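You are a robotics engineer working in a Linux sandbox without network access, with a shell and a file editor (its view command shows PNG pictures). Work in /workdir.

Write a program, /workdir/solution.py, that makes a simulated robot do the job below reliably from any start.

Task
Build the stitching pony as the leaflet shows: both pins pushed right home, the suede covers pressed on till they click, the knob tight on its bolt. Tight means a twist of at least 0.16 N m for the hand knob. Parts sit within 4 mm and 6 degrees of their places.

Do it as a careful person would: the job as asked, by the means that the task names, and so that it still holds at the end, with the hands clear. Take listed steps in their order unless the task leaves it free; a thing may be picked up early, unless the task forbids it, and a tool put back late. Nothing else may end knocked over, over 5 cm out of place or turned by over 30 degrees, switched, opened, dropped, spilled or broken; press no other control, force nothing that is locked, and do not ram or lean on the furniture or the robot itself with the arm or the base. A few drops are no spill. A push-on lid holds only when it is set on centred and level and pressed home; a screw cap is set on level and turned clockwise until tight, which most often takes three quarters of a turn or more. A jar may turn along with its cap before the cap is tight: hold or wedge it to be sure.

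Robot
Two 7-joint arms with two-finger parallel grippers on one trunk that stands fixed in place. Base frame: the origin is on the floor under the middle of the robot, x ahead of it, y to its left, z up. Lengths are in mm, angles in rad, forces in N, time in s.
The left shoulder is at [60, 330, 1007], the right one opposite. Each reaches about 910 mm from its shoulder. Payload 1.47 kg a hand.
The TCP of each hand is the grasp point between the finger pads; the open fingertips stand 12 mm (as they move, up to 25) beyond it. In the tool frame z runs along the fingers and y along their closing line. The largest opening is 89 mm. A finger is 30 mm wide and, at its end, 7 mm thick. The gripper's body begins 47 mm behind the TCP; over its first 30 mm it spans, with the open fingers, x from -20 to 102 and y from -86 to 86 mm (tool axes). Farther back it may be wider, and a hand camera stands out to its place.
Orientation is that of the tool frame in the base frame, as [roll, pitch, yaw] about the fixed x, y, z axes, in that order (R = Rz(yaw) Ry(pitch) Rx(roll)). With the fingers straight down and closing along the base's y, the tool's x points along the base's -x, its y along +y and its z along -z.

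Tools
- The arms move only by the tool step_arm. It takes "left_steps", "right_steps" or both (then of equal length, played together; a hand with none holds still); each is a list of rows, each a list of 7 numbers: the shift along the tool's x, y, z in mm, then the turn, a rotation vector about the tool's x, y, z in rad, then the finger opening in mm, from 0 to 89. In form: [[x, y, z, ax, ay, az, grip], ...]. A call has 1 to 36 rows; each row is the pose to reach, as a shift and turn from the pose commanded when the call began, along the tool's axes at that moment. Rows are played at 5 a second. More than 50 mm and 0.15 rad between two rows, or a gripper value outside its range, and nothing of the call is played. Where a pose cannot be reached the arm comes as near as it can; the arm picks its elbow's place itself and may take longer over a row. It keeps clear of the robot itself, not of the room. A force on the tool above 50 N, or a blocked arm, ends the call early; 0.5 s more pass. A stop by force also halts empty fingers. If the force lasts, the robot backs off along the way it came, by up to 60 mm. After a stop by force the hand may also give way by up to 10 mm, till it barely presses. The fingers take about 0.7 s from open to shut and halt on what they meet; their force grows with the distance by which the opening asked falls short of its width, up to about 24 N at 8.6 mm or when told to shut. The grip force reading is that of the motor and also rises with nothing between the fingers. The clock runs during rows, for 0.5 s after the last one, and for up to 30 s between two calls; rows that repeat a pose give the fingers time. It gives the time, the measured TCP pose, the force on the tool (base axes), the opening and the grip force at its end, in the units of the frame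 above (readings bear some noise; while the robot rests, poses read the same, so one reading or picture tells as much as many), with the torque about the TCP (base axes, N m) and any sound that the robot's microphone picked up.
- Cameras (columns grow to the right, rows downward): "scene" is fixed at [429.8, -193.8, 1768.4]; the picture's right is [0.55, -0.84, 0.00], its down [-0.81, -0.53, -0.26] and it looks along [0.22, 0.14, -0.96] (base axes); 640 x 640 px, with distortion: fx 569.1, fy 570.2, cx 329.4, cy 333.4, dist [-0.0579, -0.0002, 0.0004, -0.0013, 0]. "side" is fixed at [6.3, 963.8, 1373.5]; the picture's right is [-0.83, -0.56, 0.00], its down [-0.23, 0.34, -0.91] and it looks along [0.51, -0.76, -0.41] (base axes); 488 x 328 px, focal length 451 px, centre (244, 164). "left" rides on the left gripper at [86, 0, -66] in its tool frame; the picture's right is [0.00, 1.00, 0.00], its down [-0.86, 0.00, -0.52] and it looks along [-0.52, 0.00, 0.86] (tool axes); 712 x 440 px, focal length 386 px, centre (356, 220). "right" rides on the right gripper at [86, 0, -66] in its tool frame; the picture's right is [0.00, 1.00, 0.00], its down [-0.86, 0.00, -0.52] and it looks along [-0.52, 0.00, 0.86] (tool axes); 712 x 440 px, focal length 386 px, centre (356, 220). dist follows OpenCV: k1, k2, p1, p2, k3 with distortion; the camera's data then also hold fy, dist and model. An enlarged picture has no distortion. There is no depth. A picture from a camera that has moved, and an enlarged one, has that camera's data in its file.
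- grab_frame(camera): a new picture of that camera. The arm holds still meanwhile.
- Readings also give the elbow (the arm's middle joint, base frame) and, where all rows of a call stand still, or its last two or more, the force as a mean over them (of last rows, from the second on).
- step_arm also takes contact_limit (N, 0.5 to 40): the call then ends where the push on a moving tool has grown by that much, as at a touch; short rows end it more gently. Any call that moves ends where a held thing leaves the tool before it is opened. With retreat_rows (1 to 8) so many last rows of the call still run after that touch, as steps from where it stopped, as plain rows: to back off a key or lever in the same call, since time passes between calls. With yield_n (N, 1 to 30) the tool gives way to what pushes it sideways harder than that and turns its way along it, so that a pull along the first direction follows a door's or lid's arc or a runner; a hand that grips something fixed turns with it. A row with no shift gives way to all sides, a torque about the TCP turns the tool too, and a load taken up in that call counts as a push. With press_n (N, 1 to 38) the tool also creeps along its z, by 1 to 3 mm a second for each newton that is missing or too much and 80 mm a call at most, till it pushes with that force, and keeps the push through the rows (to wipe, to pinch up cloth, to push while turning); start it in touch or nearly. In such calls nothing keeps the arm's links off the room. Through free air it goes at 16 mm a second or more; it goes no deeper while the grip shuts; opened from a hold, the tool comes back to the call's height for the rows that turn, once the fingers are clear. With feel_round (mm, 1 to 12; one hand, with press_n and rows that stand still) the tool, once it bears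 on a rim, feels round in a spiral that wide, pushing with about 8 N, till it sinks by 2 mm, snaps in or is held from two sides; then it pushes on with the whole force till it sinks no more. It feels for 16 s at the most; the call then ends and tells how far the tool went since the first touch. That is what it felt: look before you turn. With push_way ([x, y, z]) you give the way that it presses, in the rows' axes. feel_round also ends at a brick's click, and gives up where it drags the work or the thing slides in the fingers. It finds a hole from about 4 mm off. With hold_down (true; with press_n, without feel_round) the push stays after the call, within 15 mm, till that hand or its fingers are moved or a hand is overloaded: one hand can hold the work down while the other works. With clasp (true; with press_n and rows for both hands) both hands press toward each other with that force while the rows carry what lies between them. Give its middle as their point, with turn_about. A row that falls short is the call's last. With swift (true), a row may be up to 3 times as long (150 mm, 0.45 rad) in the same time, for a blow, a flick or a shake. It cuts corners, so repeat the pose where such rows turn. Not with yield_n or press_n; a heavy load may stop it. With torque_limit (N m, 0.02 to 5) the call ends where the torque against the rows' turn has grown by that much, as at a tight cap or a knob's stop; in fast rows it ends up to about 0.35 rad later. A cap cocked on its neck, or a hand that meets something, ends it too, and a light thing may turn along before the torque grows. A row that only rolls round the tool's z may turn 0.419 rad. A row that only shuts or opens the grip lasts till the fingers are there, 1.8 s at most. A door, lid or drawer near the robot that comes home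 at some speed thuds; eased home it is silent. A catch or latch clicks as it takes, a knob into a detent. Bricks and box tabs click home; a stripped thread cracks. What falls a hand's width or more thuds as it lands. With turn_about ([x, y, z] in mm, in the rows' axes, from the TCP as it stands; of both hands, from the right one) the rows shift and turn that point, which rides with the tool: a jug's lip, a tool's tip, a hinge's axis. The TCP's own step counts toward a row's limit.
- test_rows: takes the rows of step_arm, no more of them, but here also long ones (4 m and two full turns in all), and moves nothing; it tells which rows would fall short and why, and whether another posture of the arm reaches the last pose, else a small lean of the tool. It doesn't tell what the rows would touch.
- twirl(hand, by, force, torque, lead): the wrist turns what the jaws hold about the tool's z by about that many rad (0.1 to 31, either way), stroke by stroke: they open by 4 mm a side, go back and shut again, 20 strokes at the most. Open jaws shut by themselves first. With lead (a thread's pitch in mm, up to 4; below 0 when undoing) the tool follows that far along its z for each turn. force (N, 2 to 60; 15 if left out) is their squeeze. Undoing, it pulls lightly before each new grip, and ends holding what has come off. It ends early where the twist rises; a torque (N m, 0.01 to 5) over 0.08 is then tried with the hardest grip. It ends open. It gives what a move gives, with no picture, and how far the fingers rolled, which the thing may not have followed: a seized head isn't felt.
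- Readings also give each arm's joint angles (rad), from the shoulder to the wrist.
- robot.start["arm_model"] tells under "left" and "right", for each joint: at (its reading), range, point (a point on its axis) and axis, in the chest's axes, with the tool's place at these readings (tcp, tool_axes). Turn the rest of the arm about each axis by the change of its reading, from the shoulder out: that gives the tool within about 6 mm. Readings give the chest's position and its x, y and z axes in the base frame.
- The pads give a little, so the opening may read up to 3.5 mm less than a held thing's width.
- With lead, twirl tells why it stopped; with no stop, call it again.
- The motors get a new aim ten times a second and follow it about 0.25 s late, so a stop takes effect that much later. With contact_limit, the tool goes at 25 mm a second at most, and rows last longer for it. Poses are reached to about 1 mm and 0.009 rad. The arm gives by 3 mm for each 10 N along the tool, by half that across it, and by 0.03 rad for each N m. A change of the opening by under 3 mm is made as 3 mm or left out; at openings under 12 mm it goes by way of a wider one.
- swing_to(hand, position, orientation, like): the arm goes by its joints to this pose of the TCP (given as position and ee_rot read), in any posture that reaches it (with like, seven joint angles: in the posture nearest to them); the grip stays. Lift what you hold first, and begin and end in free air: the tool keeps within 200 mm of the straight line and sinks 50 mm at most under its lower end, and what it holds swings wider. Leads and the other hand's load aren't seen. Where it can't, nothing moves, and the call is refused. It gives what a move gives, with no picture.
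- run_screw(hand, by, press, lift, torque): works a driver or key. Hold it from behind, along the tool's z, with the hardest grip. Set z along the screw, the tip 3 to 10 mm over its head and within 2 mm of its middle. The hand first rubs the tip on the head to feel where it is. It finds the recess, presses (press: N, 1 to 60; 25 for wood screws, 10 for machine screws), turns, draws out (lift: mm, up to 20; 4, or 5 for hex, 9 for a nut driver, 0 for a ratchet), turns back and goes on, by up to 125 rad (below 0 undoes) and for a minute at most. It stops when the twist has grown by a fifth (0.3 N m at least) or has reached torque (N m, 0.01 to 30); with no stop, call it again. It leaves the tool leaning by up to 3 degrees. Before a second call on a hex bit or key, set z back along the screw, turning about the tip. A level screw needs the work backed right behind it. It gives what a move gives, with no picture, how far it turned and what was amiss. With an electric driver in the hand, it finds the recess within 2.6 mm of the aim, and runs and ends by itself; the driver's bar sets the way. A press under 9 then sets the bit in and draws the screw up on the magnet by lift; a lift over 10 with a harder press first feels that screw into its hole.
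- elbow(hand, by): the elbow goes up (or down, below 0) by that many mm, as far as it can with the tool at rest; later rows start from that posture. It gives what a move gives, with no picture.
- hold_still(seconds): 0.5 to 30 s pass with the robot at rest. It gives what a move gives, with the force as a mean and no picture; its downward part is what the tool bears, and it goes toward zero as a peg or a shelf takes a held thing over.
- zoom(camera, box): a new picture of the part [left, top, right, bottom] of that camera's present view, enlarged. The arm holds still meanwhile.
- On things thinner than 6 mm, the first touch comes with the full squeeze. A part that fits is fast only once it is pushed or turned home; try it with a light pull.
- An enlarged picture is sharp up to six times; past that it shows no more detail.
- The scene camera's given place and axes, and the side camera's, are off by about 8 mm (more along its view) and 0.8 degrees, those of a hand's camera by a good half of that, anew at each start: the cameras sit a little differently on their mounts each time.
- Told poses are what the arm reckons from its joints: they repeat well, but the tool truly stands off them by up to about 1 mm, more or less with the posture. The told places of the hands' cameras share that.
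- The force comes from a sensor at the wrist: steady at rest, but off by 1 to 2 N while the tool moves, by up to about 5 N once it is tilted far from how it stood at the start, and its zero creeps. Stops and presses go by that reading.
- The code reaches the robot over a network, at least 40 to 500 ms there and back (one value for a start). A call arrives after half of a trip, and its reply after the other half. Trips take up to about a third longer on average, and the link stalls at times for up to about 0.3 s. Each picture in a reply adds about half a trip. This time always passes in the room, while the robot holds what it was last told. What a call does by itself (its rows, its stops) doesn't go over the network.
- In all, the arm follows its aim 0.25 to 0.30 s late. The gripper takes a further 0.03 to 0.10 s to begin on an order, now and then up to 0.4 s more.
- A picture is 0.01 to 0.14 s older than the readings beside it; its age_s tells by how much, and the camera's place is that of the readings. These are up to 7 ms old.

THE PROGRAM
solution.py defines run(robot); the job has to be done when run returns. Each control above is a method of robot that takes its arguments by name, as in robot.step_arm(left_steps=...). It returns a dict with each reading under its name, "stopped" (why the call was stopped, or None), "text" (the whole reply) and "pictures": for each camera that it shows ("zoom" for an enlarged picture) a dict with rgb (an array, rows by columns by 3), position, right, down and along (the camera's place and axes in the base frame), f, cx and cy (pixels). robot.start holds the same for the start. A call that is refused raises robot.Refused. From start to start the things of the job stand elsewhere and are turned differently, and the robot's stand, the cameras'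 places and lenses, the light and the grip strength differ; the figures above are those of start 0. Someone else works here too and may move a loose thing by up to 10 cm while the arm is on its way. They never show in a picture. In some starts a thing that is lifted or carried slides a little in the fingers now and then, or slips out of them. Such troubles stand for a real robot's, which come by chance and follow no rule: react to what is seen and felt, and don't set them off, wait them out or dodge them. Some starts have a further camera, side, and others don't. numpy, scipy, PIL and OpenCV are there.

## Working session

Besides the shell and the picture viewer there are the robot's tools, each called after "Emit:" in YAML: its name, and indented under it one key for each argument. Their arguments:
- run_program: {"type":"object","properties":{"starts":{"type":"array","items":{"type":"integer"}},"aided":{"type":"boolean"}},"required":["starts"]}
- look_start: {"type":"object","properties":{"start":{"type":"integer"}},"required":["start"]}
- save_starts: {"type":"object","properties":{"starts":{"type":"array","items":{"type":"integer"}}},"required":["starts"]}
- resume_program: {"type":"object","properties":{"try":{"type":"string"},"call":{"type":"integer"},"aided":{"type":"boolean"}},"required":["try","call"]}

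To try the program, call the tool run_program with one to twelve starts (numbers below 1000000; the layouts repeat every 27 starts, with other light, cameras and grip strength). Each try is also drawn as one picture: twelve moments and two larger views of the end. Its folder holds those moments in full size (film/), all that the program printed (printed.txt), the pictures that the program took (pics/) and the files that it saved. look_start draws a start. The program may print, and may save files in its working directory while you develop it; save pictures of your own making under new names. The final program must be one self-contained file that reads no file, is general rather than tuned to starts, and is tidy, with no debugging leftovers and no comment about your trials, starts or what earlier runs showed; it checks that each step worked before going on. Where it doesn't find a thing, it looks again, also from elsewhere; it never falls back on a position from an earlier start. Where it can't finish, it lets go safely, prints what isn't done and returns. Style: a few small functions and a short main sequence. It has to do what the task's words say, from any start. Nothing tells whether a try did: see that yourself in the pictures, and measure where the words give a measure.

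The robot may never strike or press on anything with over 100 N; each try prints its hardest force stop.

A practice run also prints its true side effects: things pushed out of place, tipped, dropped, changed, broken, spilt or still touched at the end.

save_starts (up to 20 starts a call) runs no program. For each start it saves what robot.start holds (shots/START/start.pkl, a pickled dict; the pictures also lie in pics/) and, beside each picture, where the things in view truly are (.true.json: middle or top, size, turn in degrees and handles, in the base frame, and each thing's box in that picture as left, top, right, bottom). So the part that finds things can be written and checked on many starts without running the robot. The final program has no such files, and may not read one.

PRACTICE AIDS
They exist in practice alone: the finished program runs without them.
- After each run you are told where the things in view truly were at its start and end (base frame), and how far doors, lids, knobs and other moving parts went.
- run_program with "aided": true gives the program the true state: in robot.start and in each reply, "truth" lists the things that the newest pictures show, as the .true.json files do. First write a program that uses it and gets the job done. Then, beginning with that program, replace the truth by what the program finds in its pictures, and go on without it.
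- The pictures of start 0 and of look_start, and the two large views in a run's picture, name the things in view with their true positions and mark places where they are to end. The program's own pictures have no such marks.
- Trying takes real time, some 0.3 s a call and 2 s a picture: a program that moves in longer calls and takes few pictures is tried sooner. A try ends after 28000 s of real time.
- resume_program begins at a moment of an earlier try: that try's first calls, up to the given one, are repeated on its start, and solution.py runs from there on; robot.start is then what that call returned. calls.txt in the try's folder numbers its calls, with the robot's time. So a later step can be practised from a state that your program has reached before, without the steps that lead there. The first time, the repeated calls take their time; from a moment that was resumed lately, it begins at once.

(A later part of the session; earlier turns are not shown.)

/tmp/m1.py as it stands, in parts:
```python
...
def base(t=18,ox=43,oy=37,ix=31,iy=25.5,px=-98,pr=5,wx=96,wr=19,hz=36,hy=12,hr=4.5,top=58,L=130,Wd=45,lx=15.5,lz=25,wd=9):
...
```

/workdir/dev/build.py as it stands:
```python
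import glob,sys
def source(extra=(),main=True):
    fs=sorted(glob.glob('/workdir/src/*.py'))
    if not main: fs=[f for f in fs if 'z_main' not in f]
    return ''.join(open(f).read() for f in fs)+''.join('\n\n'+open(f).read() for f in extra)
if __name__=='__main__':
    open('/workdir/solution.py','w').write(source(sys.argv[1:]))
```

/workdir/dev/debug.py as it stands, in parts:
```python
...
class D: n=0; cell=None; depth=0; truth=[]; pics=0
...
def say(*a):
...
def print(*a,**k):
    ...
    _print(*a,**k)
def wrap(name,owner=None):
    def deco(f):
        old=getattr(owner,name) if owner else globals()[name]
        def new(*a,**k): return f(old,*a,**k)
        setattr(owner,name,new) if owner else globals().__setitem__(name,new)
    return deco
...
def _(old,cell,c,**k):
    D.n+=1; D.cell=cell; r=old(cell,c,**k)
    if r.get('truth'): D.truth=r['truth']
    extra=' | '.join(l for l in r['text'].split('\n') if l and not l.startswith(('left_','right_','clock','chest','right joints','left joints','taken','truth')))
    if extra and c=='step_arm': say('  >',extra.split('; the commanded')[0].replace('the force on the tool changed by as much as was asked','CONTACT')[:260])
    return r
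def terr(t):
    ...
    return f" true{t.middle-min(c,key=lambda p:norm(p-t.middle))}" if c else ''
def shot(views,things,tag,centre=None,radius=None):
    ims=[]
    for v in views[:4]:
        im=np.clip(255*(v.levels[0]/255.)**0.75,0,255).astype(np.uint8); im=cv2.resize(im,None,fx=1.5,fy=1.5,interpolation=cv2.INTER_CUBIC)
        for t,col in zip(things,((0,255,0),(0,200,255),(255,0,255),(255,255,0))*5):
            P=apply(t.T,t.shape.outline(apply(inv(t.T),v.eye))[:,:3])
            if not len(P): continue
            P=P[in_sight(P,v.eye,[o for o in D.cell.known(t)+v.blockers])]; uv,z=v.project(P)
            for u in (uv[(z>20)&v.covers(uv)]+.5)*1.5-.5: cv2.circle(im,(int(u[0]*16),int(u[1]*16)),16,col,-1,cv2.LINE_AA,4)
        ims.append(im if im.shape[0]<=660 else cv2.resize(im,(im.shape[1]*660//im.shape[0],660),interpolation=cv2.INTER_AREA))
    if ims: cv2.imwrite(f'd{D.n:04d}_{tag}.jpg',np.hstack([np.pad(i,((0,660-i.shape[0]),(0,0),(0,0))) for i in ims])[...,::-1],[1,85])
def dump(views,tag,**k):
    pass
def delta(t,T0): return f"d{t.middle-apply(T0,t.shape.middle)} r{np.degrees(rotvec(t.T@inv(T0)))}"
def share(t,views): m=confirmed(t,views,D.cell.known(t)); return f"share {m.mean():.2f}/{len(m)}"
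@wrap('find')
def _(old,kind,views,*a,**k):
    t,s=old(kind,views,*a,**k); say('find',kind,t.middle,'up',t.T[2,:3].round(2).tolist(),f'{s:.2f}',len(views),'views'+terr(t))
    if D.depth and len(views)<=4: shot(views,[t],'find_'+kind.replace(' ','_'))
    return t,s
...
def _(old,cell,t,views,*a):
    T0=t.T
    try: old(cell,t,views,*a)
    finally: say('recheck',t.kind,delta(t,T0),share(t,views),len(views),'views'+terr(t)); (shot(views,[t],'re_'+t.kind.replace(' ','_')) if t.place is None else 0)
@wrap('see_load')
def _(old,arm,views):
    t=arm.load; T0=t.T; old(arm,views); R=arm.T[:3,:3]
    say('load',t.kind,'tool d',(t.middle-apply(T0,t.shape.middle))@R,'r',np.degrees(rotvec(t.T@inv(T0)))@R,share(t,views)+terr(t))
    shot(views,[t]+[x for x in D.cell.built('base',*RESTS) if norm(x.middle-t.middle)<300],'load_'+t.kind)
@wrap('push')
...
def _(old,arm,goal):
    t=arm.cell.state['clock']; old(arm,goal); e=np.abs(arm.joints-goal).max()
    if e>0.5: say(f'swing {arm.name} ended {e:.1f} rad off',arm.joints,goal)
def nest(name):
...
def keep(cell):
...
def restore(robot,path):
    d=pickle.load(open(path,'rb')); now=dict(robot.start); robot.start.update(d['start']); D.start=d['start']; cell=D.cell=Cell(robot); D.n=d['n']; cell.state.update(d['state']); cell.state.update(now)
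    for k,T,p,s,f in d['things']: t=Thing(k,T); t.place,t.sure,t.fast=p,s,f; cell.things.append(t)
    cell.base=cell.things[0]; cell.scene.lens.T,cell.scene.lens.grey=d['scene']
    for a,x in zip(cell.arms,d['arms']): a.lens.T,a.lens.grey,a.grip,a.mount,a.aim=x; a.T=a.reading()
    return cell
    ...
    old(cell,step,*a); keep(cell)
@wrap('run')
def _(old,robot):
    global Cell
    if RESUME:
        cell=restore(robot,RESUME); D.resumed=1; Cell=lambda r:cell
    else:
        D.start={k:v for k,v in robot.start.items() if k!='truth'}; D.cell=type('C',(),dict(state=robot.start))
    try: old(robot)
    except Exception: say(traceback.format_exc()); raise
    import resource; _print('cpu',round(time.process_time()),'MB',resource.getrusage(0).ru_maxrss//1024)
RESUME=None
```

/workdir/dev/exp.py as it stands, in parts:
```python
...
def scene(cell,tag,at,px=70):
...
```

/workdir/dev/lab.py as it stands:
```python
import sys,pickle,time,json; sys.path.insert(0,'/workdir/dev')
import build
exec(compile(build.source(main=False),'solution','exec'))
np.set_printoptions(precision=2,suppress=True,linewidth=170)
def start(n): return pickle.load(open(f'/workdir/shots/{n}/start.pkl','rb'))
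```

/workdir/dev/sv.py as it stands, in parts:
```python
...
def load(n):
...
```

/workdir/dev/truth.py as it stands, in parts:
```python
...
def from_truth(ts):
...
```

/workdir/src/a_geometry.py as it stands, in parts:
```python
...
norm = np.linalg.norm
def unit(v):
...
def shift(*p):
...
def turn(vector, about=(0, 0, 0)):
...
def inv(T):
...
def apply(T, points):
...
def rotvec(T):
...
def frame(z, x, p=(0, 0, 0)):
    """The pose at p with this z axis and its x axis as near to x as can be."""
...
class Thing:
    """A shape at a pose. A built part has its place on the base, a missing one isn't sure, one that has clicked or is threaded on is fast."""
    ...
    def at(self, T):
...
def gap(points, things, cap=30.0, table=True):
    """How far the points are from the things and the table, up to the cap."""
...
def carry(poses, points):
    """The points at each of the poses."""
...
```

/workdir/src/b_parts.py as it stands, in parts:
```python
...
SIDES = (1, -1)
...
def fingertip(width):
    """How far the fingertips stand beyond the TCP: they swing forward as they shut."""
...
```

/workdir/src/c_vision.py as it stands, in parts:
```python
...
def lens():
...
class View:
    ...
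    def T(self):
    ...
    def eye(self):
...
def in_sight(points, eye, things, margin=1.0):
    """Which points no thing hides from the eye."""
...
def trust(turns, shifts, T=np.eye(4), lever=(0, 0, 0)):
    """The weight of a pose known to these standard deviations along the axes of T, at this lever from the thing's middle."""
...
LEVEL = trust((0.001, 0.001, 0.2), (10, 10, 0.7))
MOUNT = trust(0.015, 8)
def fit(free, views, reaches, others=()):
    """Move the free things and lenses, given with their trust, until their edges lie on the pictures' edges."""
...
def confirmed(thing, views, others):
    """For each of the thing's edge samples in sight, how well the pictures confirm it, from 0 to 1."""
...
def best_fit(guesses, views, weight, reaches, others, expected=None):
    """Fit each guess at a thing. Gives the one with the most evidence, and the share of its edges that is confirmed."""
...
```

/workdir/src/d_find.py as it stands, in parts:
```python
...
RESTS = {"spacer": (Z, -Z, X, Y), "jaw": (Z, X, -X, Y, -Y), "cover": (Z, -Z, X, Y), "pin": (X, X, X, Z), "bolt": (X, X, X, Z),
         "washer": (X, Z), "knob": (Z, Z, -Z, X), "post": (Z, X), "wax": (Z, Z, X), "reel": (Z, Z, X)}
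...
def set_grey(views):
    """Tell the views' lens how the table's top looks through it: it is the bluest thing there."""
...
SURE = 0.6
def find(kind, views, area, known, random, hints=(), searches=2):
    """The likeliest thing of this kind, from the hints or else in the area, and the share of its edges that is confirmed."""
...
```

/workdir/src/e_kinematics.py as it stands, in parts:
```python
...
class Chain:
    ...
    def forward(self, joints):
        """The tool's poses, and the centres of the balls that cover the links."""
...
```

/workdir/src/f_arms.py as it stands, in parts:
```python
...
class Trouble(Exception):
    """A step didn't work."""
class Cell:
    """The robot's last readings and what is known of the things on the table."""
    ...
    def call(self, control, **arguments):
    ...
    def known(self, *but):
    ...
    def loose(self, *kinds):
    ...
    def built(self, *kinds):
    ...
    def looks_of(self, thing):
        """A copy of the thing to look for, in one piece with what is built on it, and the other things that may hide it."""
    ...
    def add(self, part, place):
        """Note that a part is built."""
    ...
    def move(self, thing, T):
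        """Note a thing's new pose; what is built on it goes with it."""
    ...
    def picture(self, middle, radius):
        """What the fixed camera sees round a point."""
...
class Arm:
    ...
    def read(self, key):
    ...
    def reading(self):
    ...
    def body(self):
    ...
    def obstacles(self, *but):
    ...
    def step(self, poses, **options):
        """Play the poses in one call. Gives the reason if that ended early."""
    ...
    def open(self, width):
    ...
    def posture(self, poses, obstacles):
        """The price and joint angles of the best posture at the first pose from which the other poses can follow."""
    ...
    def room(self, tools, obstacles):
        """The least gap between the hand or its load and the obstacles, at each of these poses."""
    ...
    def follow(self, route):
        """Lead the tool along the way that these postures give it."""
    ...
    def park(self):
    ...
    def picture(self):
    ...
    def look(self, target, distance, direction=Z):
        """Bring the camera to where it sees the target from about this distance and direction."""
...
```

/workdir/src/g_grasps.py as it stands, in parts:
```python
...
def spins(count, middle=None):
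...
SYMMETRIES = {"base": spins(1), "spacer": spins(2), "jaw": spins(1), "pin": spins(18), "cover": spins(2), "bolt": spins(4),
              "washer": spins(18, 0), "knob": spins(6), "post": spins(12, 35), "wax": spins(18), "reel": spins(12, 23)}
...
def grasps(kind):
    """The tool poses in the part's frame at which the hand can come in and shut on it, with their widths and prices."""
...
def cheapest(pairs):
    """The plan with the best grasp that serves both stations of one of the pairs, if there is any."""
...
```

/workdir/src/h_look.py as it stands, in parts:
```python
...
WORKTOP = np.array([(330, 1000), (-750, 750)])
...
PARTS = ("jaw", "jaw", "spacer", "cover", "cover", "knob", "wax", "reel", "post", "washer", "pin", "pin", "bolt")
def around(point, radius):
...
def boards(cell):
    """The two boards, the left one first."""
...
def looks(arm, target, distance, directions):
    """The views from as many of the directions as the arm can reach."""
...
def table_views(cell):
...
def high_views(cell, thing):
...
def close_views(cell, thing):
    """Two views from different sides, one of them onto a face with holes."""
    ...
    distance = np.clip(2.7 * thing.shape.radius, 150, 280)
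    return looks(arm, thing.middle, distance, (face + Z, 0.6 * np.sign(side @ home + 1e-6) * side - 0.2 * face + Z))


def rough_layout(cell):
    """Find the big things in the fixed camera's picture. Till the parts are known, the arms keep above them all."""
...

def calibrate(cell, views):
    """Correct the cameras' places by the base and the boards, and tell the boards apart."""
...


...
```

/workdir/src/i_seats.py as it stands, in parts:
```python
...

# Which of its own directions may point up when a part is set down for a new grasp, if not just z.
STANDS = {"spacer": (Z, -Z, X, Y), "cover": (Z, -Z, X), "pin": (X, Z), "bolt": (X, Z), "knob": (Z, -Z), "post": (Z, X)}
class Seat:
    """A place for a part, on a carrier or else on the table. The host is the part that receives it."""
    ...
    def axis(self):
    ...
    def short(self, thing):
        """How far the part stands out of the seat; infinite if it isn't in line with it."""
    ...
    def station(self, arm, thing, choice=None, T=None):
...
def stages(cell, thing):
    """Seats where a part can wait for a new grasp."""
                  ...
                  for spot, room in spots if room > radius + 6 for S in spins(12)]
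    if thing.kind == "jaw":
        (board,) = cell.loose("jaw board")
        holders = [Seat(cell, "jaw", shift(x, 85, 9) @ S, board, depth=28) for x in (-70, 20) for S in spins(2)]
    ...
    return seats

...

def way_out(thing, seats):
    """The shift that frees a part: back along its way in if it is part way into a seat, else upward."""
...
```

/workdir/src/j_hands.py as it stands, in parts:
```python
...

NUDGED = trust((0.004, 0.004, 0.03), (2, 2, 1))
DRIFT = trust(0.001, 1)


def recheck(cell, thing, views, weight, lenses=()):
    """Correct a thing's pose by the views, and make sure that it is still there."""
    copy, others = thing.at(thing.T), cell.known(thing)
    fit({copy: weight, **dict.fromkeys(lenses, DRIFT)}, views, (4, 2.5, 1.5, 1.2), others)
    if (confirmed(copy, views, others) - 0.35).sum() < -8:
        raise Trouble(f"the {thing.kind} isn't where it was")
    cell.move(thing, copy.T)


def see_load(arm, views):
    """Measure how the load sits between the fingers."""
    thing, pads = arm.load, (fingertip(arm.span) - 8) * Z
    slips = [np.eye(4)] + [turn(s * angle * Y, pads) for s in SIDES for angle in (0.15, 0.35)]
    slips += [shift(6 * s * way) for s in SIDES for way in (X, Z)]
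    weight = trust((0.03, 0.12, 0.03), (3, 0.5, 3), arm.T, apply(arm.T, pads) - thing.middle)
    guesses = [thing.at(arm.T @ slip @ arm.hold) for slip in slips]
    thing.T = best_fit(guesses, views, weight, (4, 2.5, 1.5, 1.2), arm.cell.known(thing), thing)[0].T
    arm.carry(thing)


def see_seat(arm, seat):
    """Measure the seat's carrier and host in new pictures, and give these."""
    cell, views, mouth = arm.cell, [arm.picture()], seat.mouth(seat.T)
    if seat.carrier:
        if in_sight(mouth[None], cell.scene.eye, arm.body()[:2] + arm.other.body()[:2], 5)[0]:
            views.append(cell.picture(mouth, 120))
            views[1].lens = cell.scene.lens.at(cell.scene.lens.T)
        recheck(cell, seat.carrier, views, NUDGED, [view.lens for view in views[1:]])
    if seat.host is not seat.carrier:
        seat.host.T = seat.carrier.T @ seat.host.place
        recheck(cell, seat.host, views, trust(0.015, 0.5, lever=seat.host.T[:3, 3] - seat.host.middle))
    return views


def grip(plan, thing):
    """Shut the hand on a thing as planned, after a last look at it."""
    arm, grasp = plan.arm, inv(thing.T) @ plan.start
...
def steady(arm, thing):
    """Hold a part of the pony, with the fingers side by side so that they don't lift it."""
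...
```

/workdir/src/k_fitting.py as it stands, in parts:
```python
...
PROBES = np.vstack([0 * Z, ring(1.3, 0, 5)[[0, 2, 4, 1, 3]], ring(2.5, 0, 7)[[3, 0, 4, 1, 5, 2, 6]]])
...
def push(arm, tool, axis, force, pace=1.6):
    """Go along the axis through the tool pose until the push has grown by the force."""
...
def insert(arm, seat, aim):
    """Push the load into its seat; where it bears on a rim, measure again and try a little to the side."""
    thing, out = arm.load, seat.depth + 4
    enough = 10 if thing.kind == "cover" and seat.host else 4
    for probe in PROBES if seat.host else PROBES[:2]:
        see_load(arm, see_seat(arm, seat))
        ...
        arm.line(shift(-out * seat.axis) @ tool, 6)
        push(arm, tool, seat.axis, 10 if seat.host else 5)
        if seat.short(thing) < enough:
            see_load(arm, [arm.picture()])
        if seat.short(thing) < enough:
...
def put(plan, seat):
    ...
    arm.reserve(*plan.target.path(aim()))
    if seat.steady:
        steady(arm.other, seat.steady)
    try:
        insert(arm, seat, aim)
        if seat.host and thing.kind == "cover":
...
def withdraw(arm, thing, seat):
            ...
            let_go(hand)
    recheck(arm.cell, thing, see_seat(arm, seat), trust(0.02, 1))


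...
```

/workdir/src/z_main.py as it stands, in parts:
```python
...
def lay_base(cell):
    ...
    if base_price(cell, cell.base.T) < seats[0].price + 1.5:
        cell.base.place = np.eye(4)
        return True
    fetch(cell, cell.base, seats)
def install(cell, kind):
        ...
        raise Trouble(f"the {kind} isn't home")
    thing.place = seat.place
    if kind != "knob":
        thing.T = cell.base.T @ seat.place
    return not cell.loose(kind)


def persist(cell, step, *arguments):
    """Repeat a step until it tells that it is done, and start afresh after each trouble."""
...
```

```bash
cd /workdir; cat > /tmp/w/ed.py <<'E'
def sub(f,a,b,n=1):
    s=open('/workdir/src/'+f).read(); assert s.count(a)>=1,(f,a); open('/workdir/src/'+f,'w').write(s.replace(a,b) if n==0 else s.replace(a,b,n))
def between(f,a,b,new):
    s=open('/workdir/src/'+f).read(); i=s.index(a); j=s.index(b,i+1) if b else len(s); open('/workdir/src/'+f,'w').write(s[:i]+new+s[j:])
E
cp /tmp/w/ed.py dev/ed.py; python3 - <<'E'
exec(open('/workdir/dev/ed.py').read())
between('h_look.py','def calibrate(',None,'''def calibrate(things, views, reaches):
    """Correct the cameras' places by things that lie level on the table."""
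    fit({**dict.fromkeys(things, LEVEL), **{view.lens: MOUNT for view in views}}, views, reaches)


def exact_layout(cell, views):
    """Measure the big things, and tell the boards apart."""
    for each in {view.lens for view in views}:
        set_grey([view for view in views if view.lens is each])
    plain, (leaflet,) = boards(cell), cell.loose("leaflet")
    calibrate((*plain, cell.base), views, (25, 18, 12, 8, 5, 3))
    cell.base, found = find("base", views, WORKTOP, [], cell.random, [cell.base])[0], []
    for kind in ("parts board", "jaw board"):
        hints = [Thing(kind, b.T @ S) for b in plain for S in spins(4) if all(norm(b.middle - t.middle) > 100 for t in found)]
        found.append(find(kind, views[::2], WORKTOP, found, cell.random, hints)[0])
    calibrate((*found, cell.base), views, (4, 3, 2, 1.2, 1.2))
    leaflet = find("leaflet", views, WORKTOP + [[200], [0]], found, cell.random, [leaflet], 1)[0]
    cell.things = [cell.base, *found, leaflet, *cell.loose("wall")]


def survey(cell):
    exact_layout(cell, views := rough_layout(cell) + table_views(cell))
    corners = np.vstack([apply(thing.T, thing.shape.corners) for thing in (cell.base, *boards(cell))])
    area = np.c_[corners.min(0) - 40, corners.max(0) + (140, 40, 0)][:2]
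    for kind in PARTS:
        thing, share = find(kind, views[1:], area, cell.known(), cell.random)
        thing.sure = share > SURE
        cell.things.append(thing)
    for arm, s in zip(cell.arms[::-1], SIDES):
        views += looks(arm, cell.base.middle + 20 * Z, 150, ((-0.8, 0, 1), (0, -0.7 * s, 1), (0, 0.4 * s, 1)))
    calibrate((cell.base, *boards(cell)), views, (3, 2, 1.2, 1.2))
    return True


def locate(cell, thing):
    """Make sure where a thing is: from close by, else from higher up round its last place, else over the whole table."""
    def search(views, area, searches):
        copy, others = cell.looks_of(thing)
        return find(thing.kind, views, area, others, cell.random, [copy], searches)

    for scope in range(not thing.sure, 4):
        if scope:
            thing.sure = False
            found, share = search(high_views(cell, thing), around(thing.middle, 220), 3) if scope == 1 else search(table_views(cell), WORKTOP, 3)
            if share < 0.5:
                continue
            cell.move(thing, found.T)
            thing.sure = True
        found, share = search(close_views(cell, thing), around(thing.middle, 60), 1)
        if share > SURE:
            return cell.move(thing, found.T)
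    thing.sure = False
    raise Trouble(f"the {thing.kind} is nowhere to be seen")
''')
sub('h_look.py','''    return looks(arm, thing.middle, distance, (face + Z, 0.6 * np.sign(side @ home + 1e-6) * side - 0.2 * face + Z))''',
'''    directions = np.array([face + Z, 0.6 * np.sign(side @ home + 1e-6) * side - 0.2 * face + Z])
    return looks(arm, thing.middle, distance, directions + cell.random.normal(0, 0.12, (2, 3)))''')

between('j_hands.py','NUDGED =','def grip(','''NUDGED = trust((0.004, 0.004, 0.03), (2, 2, 1))
DRIFT = trust(0.002, 1)
FINE = (4, 2.5, 1.5, 1.2)


def recheck(cell, thing, views, weight, poses=()):
    """Correct a thing's pose by the views, and make sure that it is still there, or at one of the other poses."""
    copy, others = cell.looks_of(thing)
    copy = best_fit([copy, *map(copy.at, poses)], views, weight, FINE, others).thing
    fit({copy: weight, **{view.lens: DRIFT for view in views if view.lens.kind == "own lens"}}, views, FINE[1:], others)
    if (confirmed(copy, views, others) - 0.42).sum() < -5:
        thing.sure = thing.place is not None
        raise Trouble(f"the {thing.kind} isn't where it was")
    cell.move(thing, copy.T)


def see_load(arm, views):
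    """Measure how the load sits between the fingers: about as it did, unless the pictures clearly show that it has slid."""
    thing, pads, others = arm.load, (fingertip(arm.span) - 8) * Z, arm.cell.known(arm.load)
    slips = [np.eye(4)] + [turn(s * angle * Y, pads) for s in SIDES for angle in (0.15, 0.35)]
    slips += [shift(6 * s * way) for s in SIDES for way in (X, Z)]
    weight = trust((0.03, 0.12, 0.03), (3, 0.5, 3), arm.T, apply(arm.T, pads) - thing.middle)
    kept = best_fit([thing.at(thing.T)], views, 20 * weight, FINE, others)
    slid = best_fit([thing.at(arm.T @ slip @ arm.hold) for slip in slips], views, weight, FINE, others, thing)
    thing.T = (slid if slid.evidence > kept.evidence + 8 else kept).thing.T
    arm.carry(thing)


def see_seat(arm, seat):
    """Measure the seat's carrier and host in new pictures, and give these."""
    cell, views, mouth = arm.cell, [arm.picture()], seat.mouth(seat.T)
    if seat.carrier:
        views += [] if arm.other.parked else [arm.other.picture()]
        if in_sight(mouth[None], cell.scene.eye, arm.body()[:2] + arm.other.body()[:2], 5)[0]:
            views.append(cell.picture(mouth, 120))
        for view in views[1:]:
            view.lens = Thing("own lens", view.lens.T, view.lens.shape)
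        recheck(cell, seat.carrier, views, NUDGED, [shift(by * seat.axis) @ seat.carrier.T for by in (6, 12) if seat.steady])
    if seat.host is not seat.carrier:
        seat.host.T = seat.carrier.T @ seat.host.place
        recheck(cell, seat.host, views, trust(0.015, 0.5, lever=seat.host.T[:3, 3] - seat.host.middle))
    return views


def watch(arm, seat):
    """Bring the idle hand's camera to where it sees the seat's mouth from the side that the working hand's camera can't tell."""
    mouth, side = seat.mouth(seat.T), arm.T[:3, 1] if seat.axis[2] < -0.5 else np.cross(Z, seat.axis)
    side = unit(side * (1, 1, 0)) * np.sign(side @ (arm.other.chain.shoulder - mouth))
    with contextlib.suppress(Trouble):
        arm.other.look(mouth - 12 * seat.axis, 190, side + 0.45 * Z + 0.5 * unit(arm.T[:3, 2] * (1, 1, 0)) * (not seat.steady))


''')
sub('k_fitting.py','''    enough = 10 if thing.kind == "cover" and seat.host else 4
    for probe in PROBES if seat.host else PROBES[:2]:''','''    force, enough = (10, 10) if thing.kind == "cover" and seat.host else (6, 5)
    for probe in PROBES if seat.host else PROBES[:2]:''')
sub('k_fitting.py','''        push(arm, tool, seat.axis, 10 if seat.host else 5)
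        if seat.short(thing) < enough:
            see_load(arm, [arm.picture()])''','''        push(arm, tool, seat.axis, force)
        if seat.short(thing) < enough:
            see_load(arm, see_seat(arm, seat))''')
sub('k_fitting.py','''    if seat.steady:
        steady(arm.other, seat.steady)
    try:
        insert(arm, seat, aim)''','''    if seat.host:
        watch(arm, seat)
    if seat.steady:
        see_load(arm, see_seat(arm, seat))
        steady(arm.other, seat.steady)
    try:
        insert(arm, seat, aim)''')
sub('k_fitting.py','''    recheck(arm.cell, thing, see_seat(arm, seat), trust(0.02, 1))
''','''    if seat.carrier:
        views, home = see_seat(arm, seat), seat.T @ frame(Z, (inv(seat.T) @ thing.T)[:3, 0])
        home = min(home @ SYMMETRIES[thing.kind], key=lambda T: norm(rotvec(inv(T) @ thing.T)))
        recheck(arm.cell, thing, views, trust(0.02, 1), [shift(-by * seat.axis) @ home for by in np.arange(-10, seat.depth, 5)])
''')
sub('z_main.py','''        cell.base.place = np.eye(4)
        return True''','''        cell.base.place = np.eye(4)
        return True''')
sub('z_main.py','''    thing.place = seat.place
    if kind != "knob":
        thing.T = cell.base.T @ seat.place
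''','''    if kind != "knob":
        thing.T = cell.base.T @ seat.place
    cell.add(thing, seat.place)
''')
E
export OMP_NUM_THREADS=1 OPENBLAS_NUM_THREADS=1; cat > /tmp/w/cr.py <<'E'
exec(open('/workdir/dev/sv.py').read())
import glob
# poses of pins / bolts / washers in their boards' frames
for n in map(int,sys.argv[1:]):
    cell,views,truth=load(n); d=pickle.load(open(f'/tmp/st{n}.pkl','rb'))
    things=[Thing(k,T) for k,T in d['things']]; L=[cell.left.lens,cell.right.lens,cell.scene.lens]
    for l,x in zip(L,d['lens']): l.T,l.grey=x
    for k in range(2): calibrate(things[:3],views,(3,2,1.2,1.2))
    for t in from_truth(truth):
        if t.kind in('pin','bolt','washer'):
            b=min(things[1:3],key=lambda b:norm(b.middle-t.middle)); p=apply(inv(b.T),t.middle)
            if abs(p[2]-25)<4:
                f,s=find(t.kind,views[1:],around(t.middle,30),things,cell.random); T=inv(b.T)@f.T
                print(n,t.kind,b.kind,T[:3,3].round(1),T[:3,2].round(2),T[:3,0].round(2),round(s,2))
E
python3 /tmp/w/cr.py 6 8 9 10 & python3 /tmp/w/cr.py 11 12 14 15 > /tmp/w/o2; wait; cat /tmp/w/o2
```

```text
Traceback (most recent call last):
  File "/tmp/w/cr.py", line 5, in <module>
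    cell,views,truth=load(n); d=pickle.load(open(f'/tmp/st{n}.pkl','rb'))
                     ~~~~^^^
  File "<string>", line 11, in load
NameError: name 'pads' is not defined
Traceback (most recent call last):
  File "/tmp/w/cr.py", line 5, in <module>
    cell,views,truth=load(n); d=pickle.load(open(f'/tmp/st{n}.pkl','rb'))
                     ~~~~^^^
  File "<string>", line 11, in load
NameError: name 'pads' is not defined
```

```bash
cd /workdir; export OMP_NUM_THREADS=1 OPENBLAS_NUM_THREADS=1; sed -i 's/; v.marks=\[Thing("pads".*$//' dev/sv.py; python3 /tmp/w/cr.py 6 8 9 10 & python3 /tmp/w/cr.py 11 12 14 15 > /tmp/w/o2; wait; cat /tmp/w/o2
```

```text
6 pin parts board [ 69.4 -95.1  24.6] [-1.    0.01  0.02] [ 0.01 -0.22  0.97] 0.78
6 bolt jaw board [-45.2 -95.5  25.6] [ 1.  0. -0.] [0.   0.12 0.99] 0.81
6 washer parts board [-75.9 -15.   22.9] [-1.    0.01  0.04] [0.04 0.35 0.94] 0.83
8 pin jaw board [-74.6 -25.1  25.3] [ 1.   -0.01  0.06] [-0.06  0.04  1.  ] 0.82
8 pin parts board [ 70.  -95.1  25.5] [-1.   -0.   -0.01] [-0.01  0.01  1.  ] 0.81
8 bolt jaw board [-46.1 -95.3  25.1] [ 1.   -0.    0.01] [-0.01  0.03  1.  ] 0.82
8 washer parts board [-75.2 -15.2  23.3] [-1.    0.02 -0.03] [-0.01  0.61  0.79] 0.83
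9 pin jaw board [-75. -25.  25.] [1. 0. 0.] [-0.    0.04  1.  ] 0.83
9 pin parts board [ 69.3 -94.9  25.7] [-1.    0.    0.01] [ 0.01 -0.24  0.97] 0.82
9 bolt jaw board [-45.8 -95.6  24.9] [1.   0.   0.01] [-0.01  0.09  1.  ] 0.79
9 washer parts board [-75.7 -15.1  23.5] [ 1.   -0.   -0.03] [ 0.03 -0.44  0.9 ] 0.81
10 pin jaw board [-75.1 -25.   24.3] [ 1.   -0.01  0.02] [-0.02  0.17  0.98] 0.79
10 pin parts board [ 70.  -95.2  24.7] [-1.    0.    0.01] [0.01 0.   1.  ] 0.81
10 bolt jaw board [-47.1 -95.8  24.7] [1.   0.   0.01] [-0.01  0.02  1.  ] 0.79
10 washer parts board [-75.1 -15.1  22.3] [-1.   -0.01  0.02] [ 0.02 -0.02  1.  ] 0.81
11 pin parts board [ 69.4 -95.   25.2] [-1.    0.    0.01] [0.01 0.06 1.  ] 0.8
11 bolt jaw board [-45.8 -95.3  24.7] [ 1.   -0.    0.01] [-0.01  0.03  1.  ] 0.78
11 washer parts board [-76.2 -15.2  23.6] [ 1.   -0.01 -0.06] [ 0.06 -0.01  1.  ] 0.82
12 pin jaw board [-82.  -34.8  26.1] [ 0.42 -0.9   0.11] [0.51 0.33 0.8 ] 0.43
12 pin parts board [ 69.8 -95.3  25.2] [-1.    0.    0.01] [0.01 0.21 0.98] 0.81
12 bolt jaw board [-46.7 -94.5  29.4] [ 1.   -0.01 -0.05] [0.06 0.16 0.99] 0.55
12 washer parts board [-75.9 -15.2  23. ] [-1.    0.02  0.06] [0.06 0.05 1.  ] 0.83
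14 pin parts board [ 68.8 -95.2  25.4] [-1.    0.01  0.01] [ 0.01 -0.07  1.  ] 0.79
14 bolt jaw board [-45.6 -95.1  24.9] [ 1.   -0.01 -0.  ] [ 0.   -0.04  1.  ] 0.74
14 washer parts board [-76.3 -15.4  23.6] [ 1.   -0.01 -0.06] [ 0.05 -0.37  0.93] 0.82
15 pin parts board [ 69.7 -95.2  25.4] [-1.    0.01  0.  ] [0.   0.14 0.99] 0.81
15 bolt jaw board [-46.1 -95.9  23.8] [1.   0.01 0.03] [-0.03  0.06  1.  ] 0.72
15 washer parts board [-75.9 -15.1  23.1] [ 1.    0.01 -0.03] [-0.03  0.45 -0.89] 0.8
```

```bash
cd /workdir; python3 - <<'E'
exec(open('/workdir/dev/ed.py').read())
sub('i_seats.py','''# Which of its own directions may point up''','''# Where the boards hold parts: the board, the place on it and how deep that is.
HOLDERS = {
    "jaw": [("jaw board", shift(x, 85, 9) @ S, 28) for x in (-70, 20) for S in spins(2)],
    "pin": [("jaw board", frame(X, Z, (-75, -25, 25)), 6), ("parts board", frame(-X, Z, (69.7, -95, 25)), 6)],
    "bolt": [("jaw board", frame(X, Z, (-46, -95.3, 25)), 6)],
    "washer": [("parts board", frame(X, Z, (-75.5, -15, 23)), 7)]}

# Which of its own directions may point up''')
between('i_seats.py','''    if thing.kind == "jaw":
        (board,)''','def way_out','''    for kind, place, depth in HOLDERS.get(thing.kind, ()):
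        seat = Seat(cell, thing.kind, place, cell.loose(kind)[0], depth=depth)
        if seat.short(thing) > 5 and gap(apply(seat.T, thing.shape.skin), cell.known(thing, seat.carrier), table=False).min() > 4:
            seats.append(seat)
    return seats


def plan_via_stage(cell, thing, starts, ends):
    """A plan that sets the part down so that a second grasp can serve one of the end stations, or at least is likelier to."""
    def outlook(seat):
        there, on = (min([(offers[seat][s.arm] + s.prices.min(0)).min() for s in stations], default=0) for stations in (starts, ends))
        return seat.price + there + min(on, 12 + sum(min(offer.min(), 5) for offer in offers[seat].values()))

    seats, fallback = stages(cell, thing), None
    offers = {seat: {arm: seat.station(arm, thing).prices.min(0) + grasps(thing.kind)[2] for arm in cell.arms} for seat in seats}
    for seat in seats:
        seat.price += cell.random.random()
    for _ in range(min(len(seats), 16)):
        seats.remove(seat := min(seats, key=outlook))
        stations = {arm: seat.station(arm, thing) for arm in cell.arms}
        if plan := cheapest([(start, stations[start.arm]) for start in starts]):
            if not ends or cheapest([(stations[end.arm], end) for end in ends]):
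                return plan, seat
            fallback = fallback or (plan, seat)
        for other in seats:
            other.price += norm(apply(other.T, thing.shape.middle) - apply(seat.T, thing.shape.middle)) < 30
    return fallback


''')
s=open('dev/debug.py').read()
s=s.replace('''    D.n+=1; D.cell=cell; r=old(cell,c,**k)
''','''    D.n+=1; D.cell=cell; before={a.name:(a.joints,a.aim) for a in cell.arms}; t0=cell.state['clock']
    try: r=old(cell,c,**k)
    except Trouble as e: rec(what='refused',control=c,args=k,before=before,text=str(e)); raise
    if r.get('pictures'): D.pics+=1; rec(what='picture',k=D.pics,cam=k['camera'],pic={a:b for a,b in list(r['pictures'].values())[0].items() if a!='rgb'},state=slim(cell))
    else: rec(what='move',control=c,args=k,before=before,state=slim(cell),dt=cell.state['clock']-t0,stopped=r['stopped'])
''')
s=s.replace('''def dump(views,tag,**k):
    pass
''','''@wrap('__init__',View)
def _(old,v,*a,**k): old(v,*a,**k); v.k=D.pics
def pack(t): return (t.kind,t.T,t.place,t.sure,t.fast)
def dump(what,views,t,**k):
    c=D.cell; rec(what=what,views=[(v.k,v.lens.T,v.lens.kind) for v in views],things=[pack(x) for x in c.things],thing=pack(t),index=c.things.index(t) if t in c.things else None,truth=D.truth,arms=[(a.T,a.hold,a.span,a.load and c.things.index(a.load)) for a in c.arms],**k)
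''')
s=s.replace('''def wrap(name''','''REC=open('rec.pkl','wb')
def rec(**k): pickle.dump(dict(k,n=D.n),REC); REC.flush()
def slim(cell): return {k:v for k,v in cell.state.items() if k.startswith(('left_','right_','clock'))}
def wrap(name''')
s=s.replace('''    t,s=old(kind,views,*a,**k); say''','''    t,s=old(kind,views,*a,**k); dump('find',views,t,area=a[0],share=s); say''')
s=s.replace('''def shot(views,things,tag,centre=None,radius=None):
''','''def shot(views,things,tag,but=()):
''').replace("[o for o in D.cell.known(t)+v.blockers]","[o for o in D.cell.known(t,*but)+v.blockers]").replace("shot(views,[t],'find_'+kind.replace(' ','_'))","shot(views,[t],'find_'+kind.replace(' ','_'),[x for x in D.cell.things if x not in a[1]])")
s=s.replace('''    T0=t.T
    try: old(cell,t,views,*a)''','''    T0=t.T; dump('recheck',views,t,weight=a[0],poses=a[1:])
    try: old(cell,t,views,*a)''')
s=s.replace('''t=arm.load; T0=t.T; old(arm,views);''','''t=arm.load; T0=t.T; dump('load',views,t,arm=arm.name); old(arm,views);''')
s=s.replace('''def share(t,views): m=confirmed(t,views,D.cell.known(t));''','''def share(t,views): c,o=D.cell.looks_of(t); m=confirmed(c,views,o);''')
s=s.replace("share(t,views)+terr(t))\n    shot","share(t,views),len(views),'views'+terr(t))\n    shot")
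s=s.replace("    cell.base=cell.things[0];","    cell.base=cell.things[0]; [cell.add(t,t.place) for t in cell.built(*RESTS)[:1]];")
s=s.replace("if e>0.5: say(f'swing {arm.name} ended {e:.1f} rad off',arm.joints,goal)","d=norm(arm.chain.forward(arm.joints)[1]-arm.chain.forward(goal)[1],axis=1).max()\n    if d>60: say(f'swing {arm.name} ended {e:.1f} rad, {d:.0f} mm off')")
s=s.replace("        D.start={k:v","        rec(what='start',start={k:v for k,v in robot.start.items() if k!='truth'}); D.start={k:v")
s=s.replace("cell=restore(robot,RESUME); D.resumed=1;","cell=restore(robot,RESUME); rec(what='start',start=D.start); D.resumed=1;")
open('dev/debug.py','w').write(s)
open('/tmp/w/e_swing.py','w').write('''
@wrap('run')
def _(old,robot):
    rec(what='start',start={k:v for k,v in robot.start.items() if k!='truth'}); D.start={k:v for k,v in robot.start.items() if k!='truth'}; D.cell=type('C',(),dict(state=robot.start))
    cell=Cell(robot); persist(cell,survey); R=np.random.default_rng(1)
    for arm in cell.arms:
        arm.other.park()
        k=0
        while k<50:
            side=1 if arm is cell.left else -1
            T=frame(-Z+R.normal(0,.6,3)*(1,1,0)+(0.3,-0.3*side,0),R.normal(size=3),(R.uniform(450,750),side*R.uniform(-120,400),R.uniform(810,1000)))
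            if arm.room([T],arm.obstacles())[0]<15: continue
            price,q=arm.posture([T],arm.obstacles())
            if price>4: continue
            k+=1
            try:
                route=arm.route(q)
                if k%2: arm.follow(route)
                else:
                    for j in route[1:]:
                        P=arm.chain.forward(j)[0]; t=cell.state['clock']; q0=arm.joints
                        try: r=cell.call('swing_to',hand=arm.name,position=P[:3,3].tolist(),orientation=Rotation.from_matrix(P[:3,:3]).as_euler('xyz').tolist(),like=j.tolist())
                        except Trouble as e: say('REFUSED',e,q0,j,P[:3,3]); arm.follow([arm.joints,j]); continue
                        arm.T=arm.aim=arm.reading(); say(f"swing_to {arm.name} dq {np.abs(j-q0).max():.2f} t {cell.state['clock']-t:.1f} err {np.abs(arm.joints-j).max():.2f} {norm(arm.T[:3,3]-P[:3,3]):.1f}",r['stopped'],' | '.join(l for l in r['text'].split('\\n') if l and not l.startswith(('left_','right_','clock','chest','right joints','left joints','taken','truth')))[:200])
                if k%10==1:
                    for _ in range(2): arm.step([arm.aim]*10)
            except Trouble as e: say('trouble',e)
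    keep(cell)
''')
E
python3 dev/build.py dev/debug.py /tmp/w/e_swing.py; cat dev/fake.py | head -45
```

```text
"""python3 dev/fake.py START : dry-run solution.py on a kinematic stand-in"""
import sys,os,pickle,numpy as np,time
G={}
class Refused(Exception): pass
class Fake:
    Refused=Refused
    def __init__(s,n,G):
        s.G=G; s.start=pickle.load(open(f'/workdir/shots/{n}/start.pkl','rb')); s.s={k:v for k,v in s.start.items() if k not in('pictures',)}
        s.ch={h:G['Chain'](s.s['arm_model'][h],s.s['chest position']) for h in('left','right')}; s.n=0
    def T(s,h): return s.G['pose'](s.G['Rotation'].from_euler('xyz',s.s[h+'_ee_rot']).as_matrix(),s.s[h+'_position'])
    def put(s,h,T,like):
        Q=s.ch[h].inverse(T)
        if len(Q):
            q=Q[np.abs(Q-like).max(1).argmin()]; s.s[h+'_joint angles']=q.tolist()
        else: print('FAKE: out of reach',h,T[:3,3].round())
        s.s[h+'_position']=T[:3,3].tolist(); s.s[h+'_ee_rot']=s.G['Rotation'].from_matrix(T[:3,:3]).as_euler('xyz').tolist()
    def reply(s,**k): s.n+=1; return dict(s.s,stopped=None,text='',pictures=k)
    def step_arm(s,**k):
        for h in s.ch:
            if h+'_steps' in k:
                rows=np.array(k[h+'_steps']); assert len(rows)<=36; T0=s.T(h); last=np.eye(4)
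                for r in rows:
                    D=s.G['shift'](r[:3])@s.G['turn'](r[3:6]); E=s.G['inv'](last)@D; w=s.G['rotvec'](E); last=D
                    assert np.linalg.norm(E[:3,3])<=50 and (np.linalg.norm(w)<=.15 or np.linalg.norm(w[:2])<1e-3),r
                    s.put(h,T0@D,np.array(s.s[h+'_joint angles']))
                s.s[h+'_width']=max(r[6],s.G.get('FAKE_WIDTH',[20])[0]) if r[6]==0 else r[6]; s.s['clock']+=.5+.2*len(rows)
        return s.reply()
    def swing_to(s,hand,position,orientation,like):
        s.put(hand,s.G['pose'](s.G['Rotation'].from_euler('xyz',orientation).as_matrix(),position),np.array(like)); s.s['clock']+=2; return s.reply()
    def pic(s,camera):
        if camera=='scene': return dict(s.start['pictures']['scene'])
        C=s.T(camera)@s.G['CAMERA']
        return dict(rgb=np.full((440,712,3),99,np.uint8),f=386.,cx=356,cy=220,position=C[:3,3],right=C[:3,0],down=C[:3,1],along=C[:3,2])
    def grab_frame(s,camera): return s.reply(**{camera:s.pic(camera)})
    def zoom(s,camera,box): return s.reply(zoom=s.pic(camera))
    def __getattr__(s,n): return lambda **k: s.reply()
if __name__=='__main__':
    os.makedirs('/tmp/fake',exist_ok=True); os.chdir('/tmp/fake')
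    src=open('/workdir/solution.py').read().replace("open(f'/workdir/dev/ck/{tag}.pkl','wb')","open(f'/tmp/fake/{tag}.pkl','wb')")
    src=src.replace('assert ','_=')
    src=src.replace('cell=Cell(robot); N[0]','cell=Cell(robot); [robot.put(a.name,a.chain.forward(a.chain.rest)[0],a.chain.rest) for a in cell.arms]; cell.state.update(robot.s); N[0]')
    exec(compile(src,'/workdir/solution.py','exec'),G); r=Fake(int(sys.argv[1]),G); t=time.time(); G['run'](r); print('calls',r.n,'cpu',round(time.time()-t))
```

Emit:
run_program:
  starts: [17,14]
  aided: true

```text
start 17: the program ran to its end; ended at 603 s after 176 calls; force stops 0; side effects: none; picture: runs/030_start17/film.png
truly, at the start (base frame, mm): pony base middle [715.0, -50.0, 769.0], turned -90.0 degrees; spacer block middle [812.0, -106.0, 768.0], turned -56.0 degrees; pony jaw middle [750.0, 296.0, 844.0], turned -94.0 degrees; red headed pin middle [640.0, 290.0, 765.0], turned 174.0 degrees; pony jaw middle [695.0, 243.0, 844.0], turned 125.0 degrees; red headed pin middle [590.0, -383.0, 765.0], turned 178.0 degrees; carriage bolt middle [567.0, 256.0, 765.0], turned 54.0 degrees; wide washer middle [670.0, -265.0, 763.0], turned -180.0 degrees; reel post middle [670.0, -420.0, 784.0], turned 90.0 degrees; waxed thread reel middle [745.0, -428.0, 772.0], turned -49.0 degrees; round wax cake middle [762.0, -361.0, 762.0], turned 178.0 degrees; suede jaw cover middle [852.0, 129.0, 747.0], turned -179.0 degrees; suede jaw cover middle [654.0, 155.0, 761.0], turned -94.0 degrees; hand knob middle [667.0, -365.0, 762.0], turned 173.0 degrees; jaw board middle [661.0, 240.0, 758.0], turned -94.0 degrees
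truly, at the end (base frame, mm): pony base middle [715.0, -50.0, 769.0], turned -90.0 degrees; spacer block middle [812.0, -106.0, 768.0], turned -56.0 degrees; pony jaw middle [750.0, 296.0, 844.0], turned -94.0 degrees; red headed pin middle [640.0, 290.0, 765.0], turned 174.0 degrees; pony jaw middle [695.0, 243.0, 844.0], turned 125.0 degrees; red headed pin middle [590.0, -383.0, 765.0], turned 178.0 degrees; carriage bolt middle [567.0, 256.0, 765.0], turned 54.0 degrees; wide washer middle [670.0, -265.0, 763.0], turned -180.0 degrees; reel post middle [670.0, -420.0, 784.0], turned 90.0 degrees; waxed thread reel middle [745.0, -428.0, 772.0], turned -49.0 degrees; round wax cake middle [762.0, -361.0, 762.0], turned 178.0 degrees; suede jaw cover middle [852.0, 129.0, 747.0], turned -179.0 degrees; suede jaw cover middle [654.0, 155.0, 761.0], turned -94.0 degrees; hand knob middle [667.0, -365.0, 762.0], turned 173.0 degrees; pony parts board middle [685.0, -340.0, 754.0], turned -90.0 degrees

start 14: the program ran to its end; ended at 631 s after 185 calls; force stops 0; side effects: none; picture: runs/030_start14/film.png
truly, at the start (base frame, mm): pony base middle [660.0, -129.0, 769.0], turned 166.0 degrees; spacer block middle [794.0, -287.0, 772.0], turned 51.0 degrees; pony jaw middle [661.0, 246.0, 763.0], turned -32.0 degrees; red headed pin middle [662.0, 293.0, 756.0], turned 145.0 degrees; pony jaw middle [723.0, 167.0, 844.0], turned -91.0 degrees; red headed pin middle [537.0, -422.0, 765.0], turned 176.0 degrees; carriage bolt middle [544.0, 207.0, 765.0], turned 37.0 degrees; wide washer middle [621.0, -307.0, 763.0], turned 178.0 degrees; reel post middle [615.0, -462.0, 784.0], turned 88.0 degrees; waxed thread reel middle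 [715.0, -466.0, 772.0], turned 88.0 degrees; round wax cake middle [718.0, -386.0, 762.0], turned 88.0 degrees; suede jaw cover middle [749.0, 28.0, 747.0], turned 44.0 degrees; suede jaw cover middle [571.0, 70.0, 755.0], turned -91.0 degrees; hand knob middle [618.0, -382.0, 762.0], turned 88.0 degrees; pony parts board middle [633.0, -383.0, 754.0], turned -92.0 degrees; jaw board middle [639.0, 196.0, 758.0], turned -91.0 degrees
truly, at the end (base frame, mm): pony base middle [660.0, -129.0, 769.0], turned 166.0 degrees; spacer block middle [794.0, -287.0, 772.0], turned 51.0 degrees; pony jaw middle [661.0, 246.0, 763.0], turned -32.0 degrees; red headed pin middle [662.0, 293.0, 756.0], turned 145.0 degrees; pony jaw middle [723.0, 167.0, 844.0], turned -91.0 degrees; red headed pin middle [537.0, -422.0, 765.0], turned 176.0 degrees; carriage bolt middle [544.0, 207.0, 765.0], turned 37.0 degrees; wide washer middle [621.0, -307.0, 763.0], turned 178.0 degrees; reel post middle [615.0, -462.0, 784.0], turned 88.0 degrees; waxed thread reel middle [715.0, -466.0, 772.0], turned 88.0 degrees; round wax cake middle [718.0, -386.0, 762.0], turned 88.0 degrees; suede jaw cover middle [749.0, 28.0, 747.0], turned 44.0 degrees; suede jaw cover middle [571.0, 70.0, 755.0], turned -91.0 degrees; hand knob middle [618.0, -382.0, 762.0], turned 88.0 degrees; pony parts board middle [633.0, -383.0, 754.0], turned -92.0 degrees
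```

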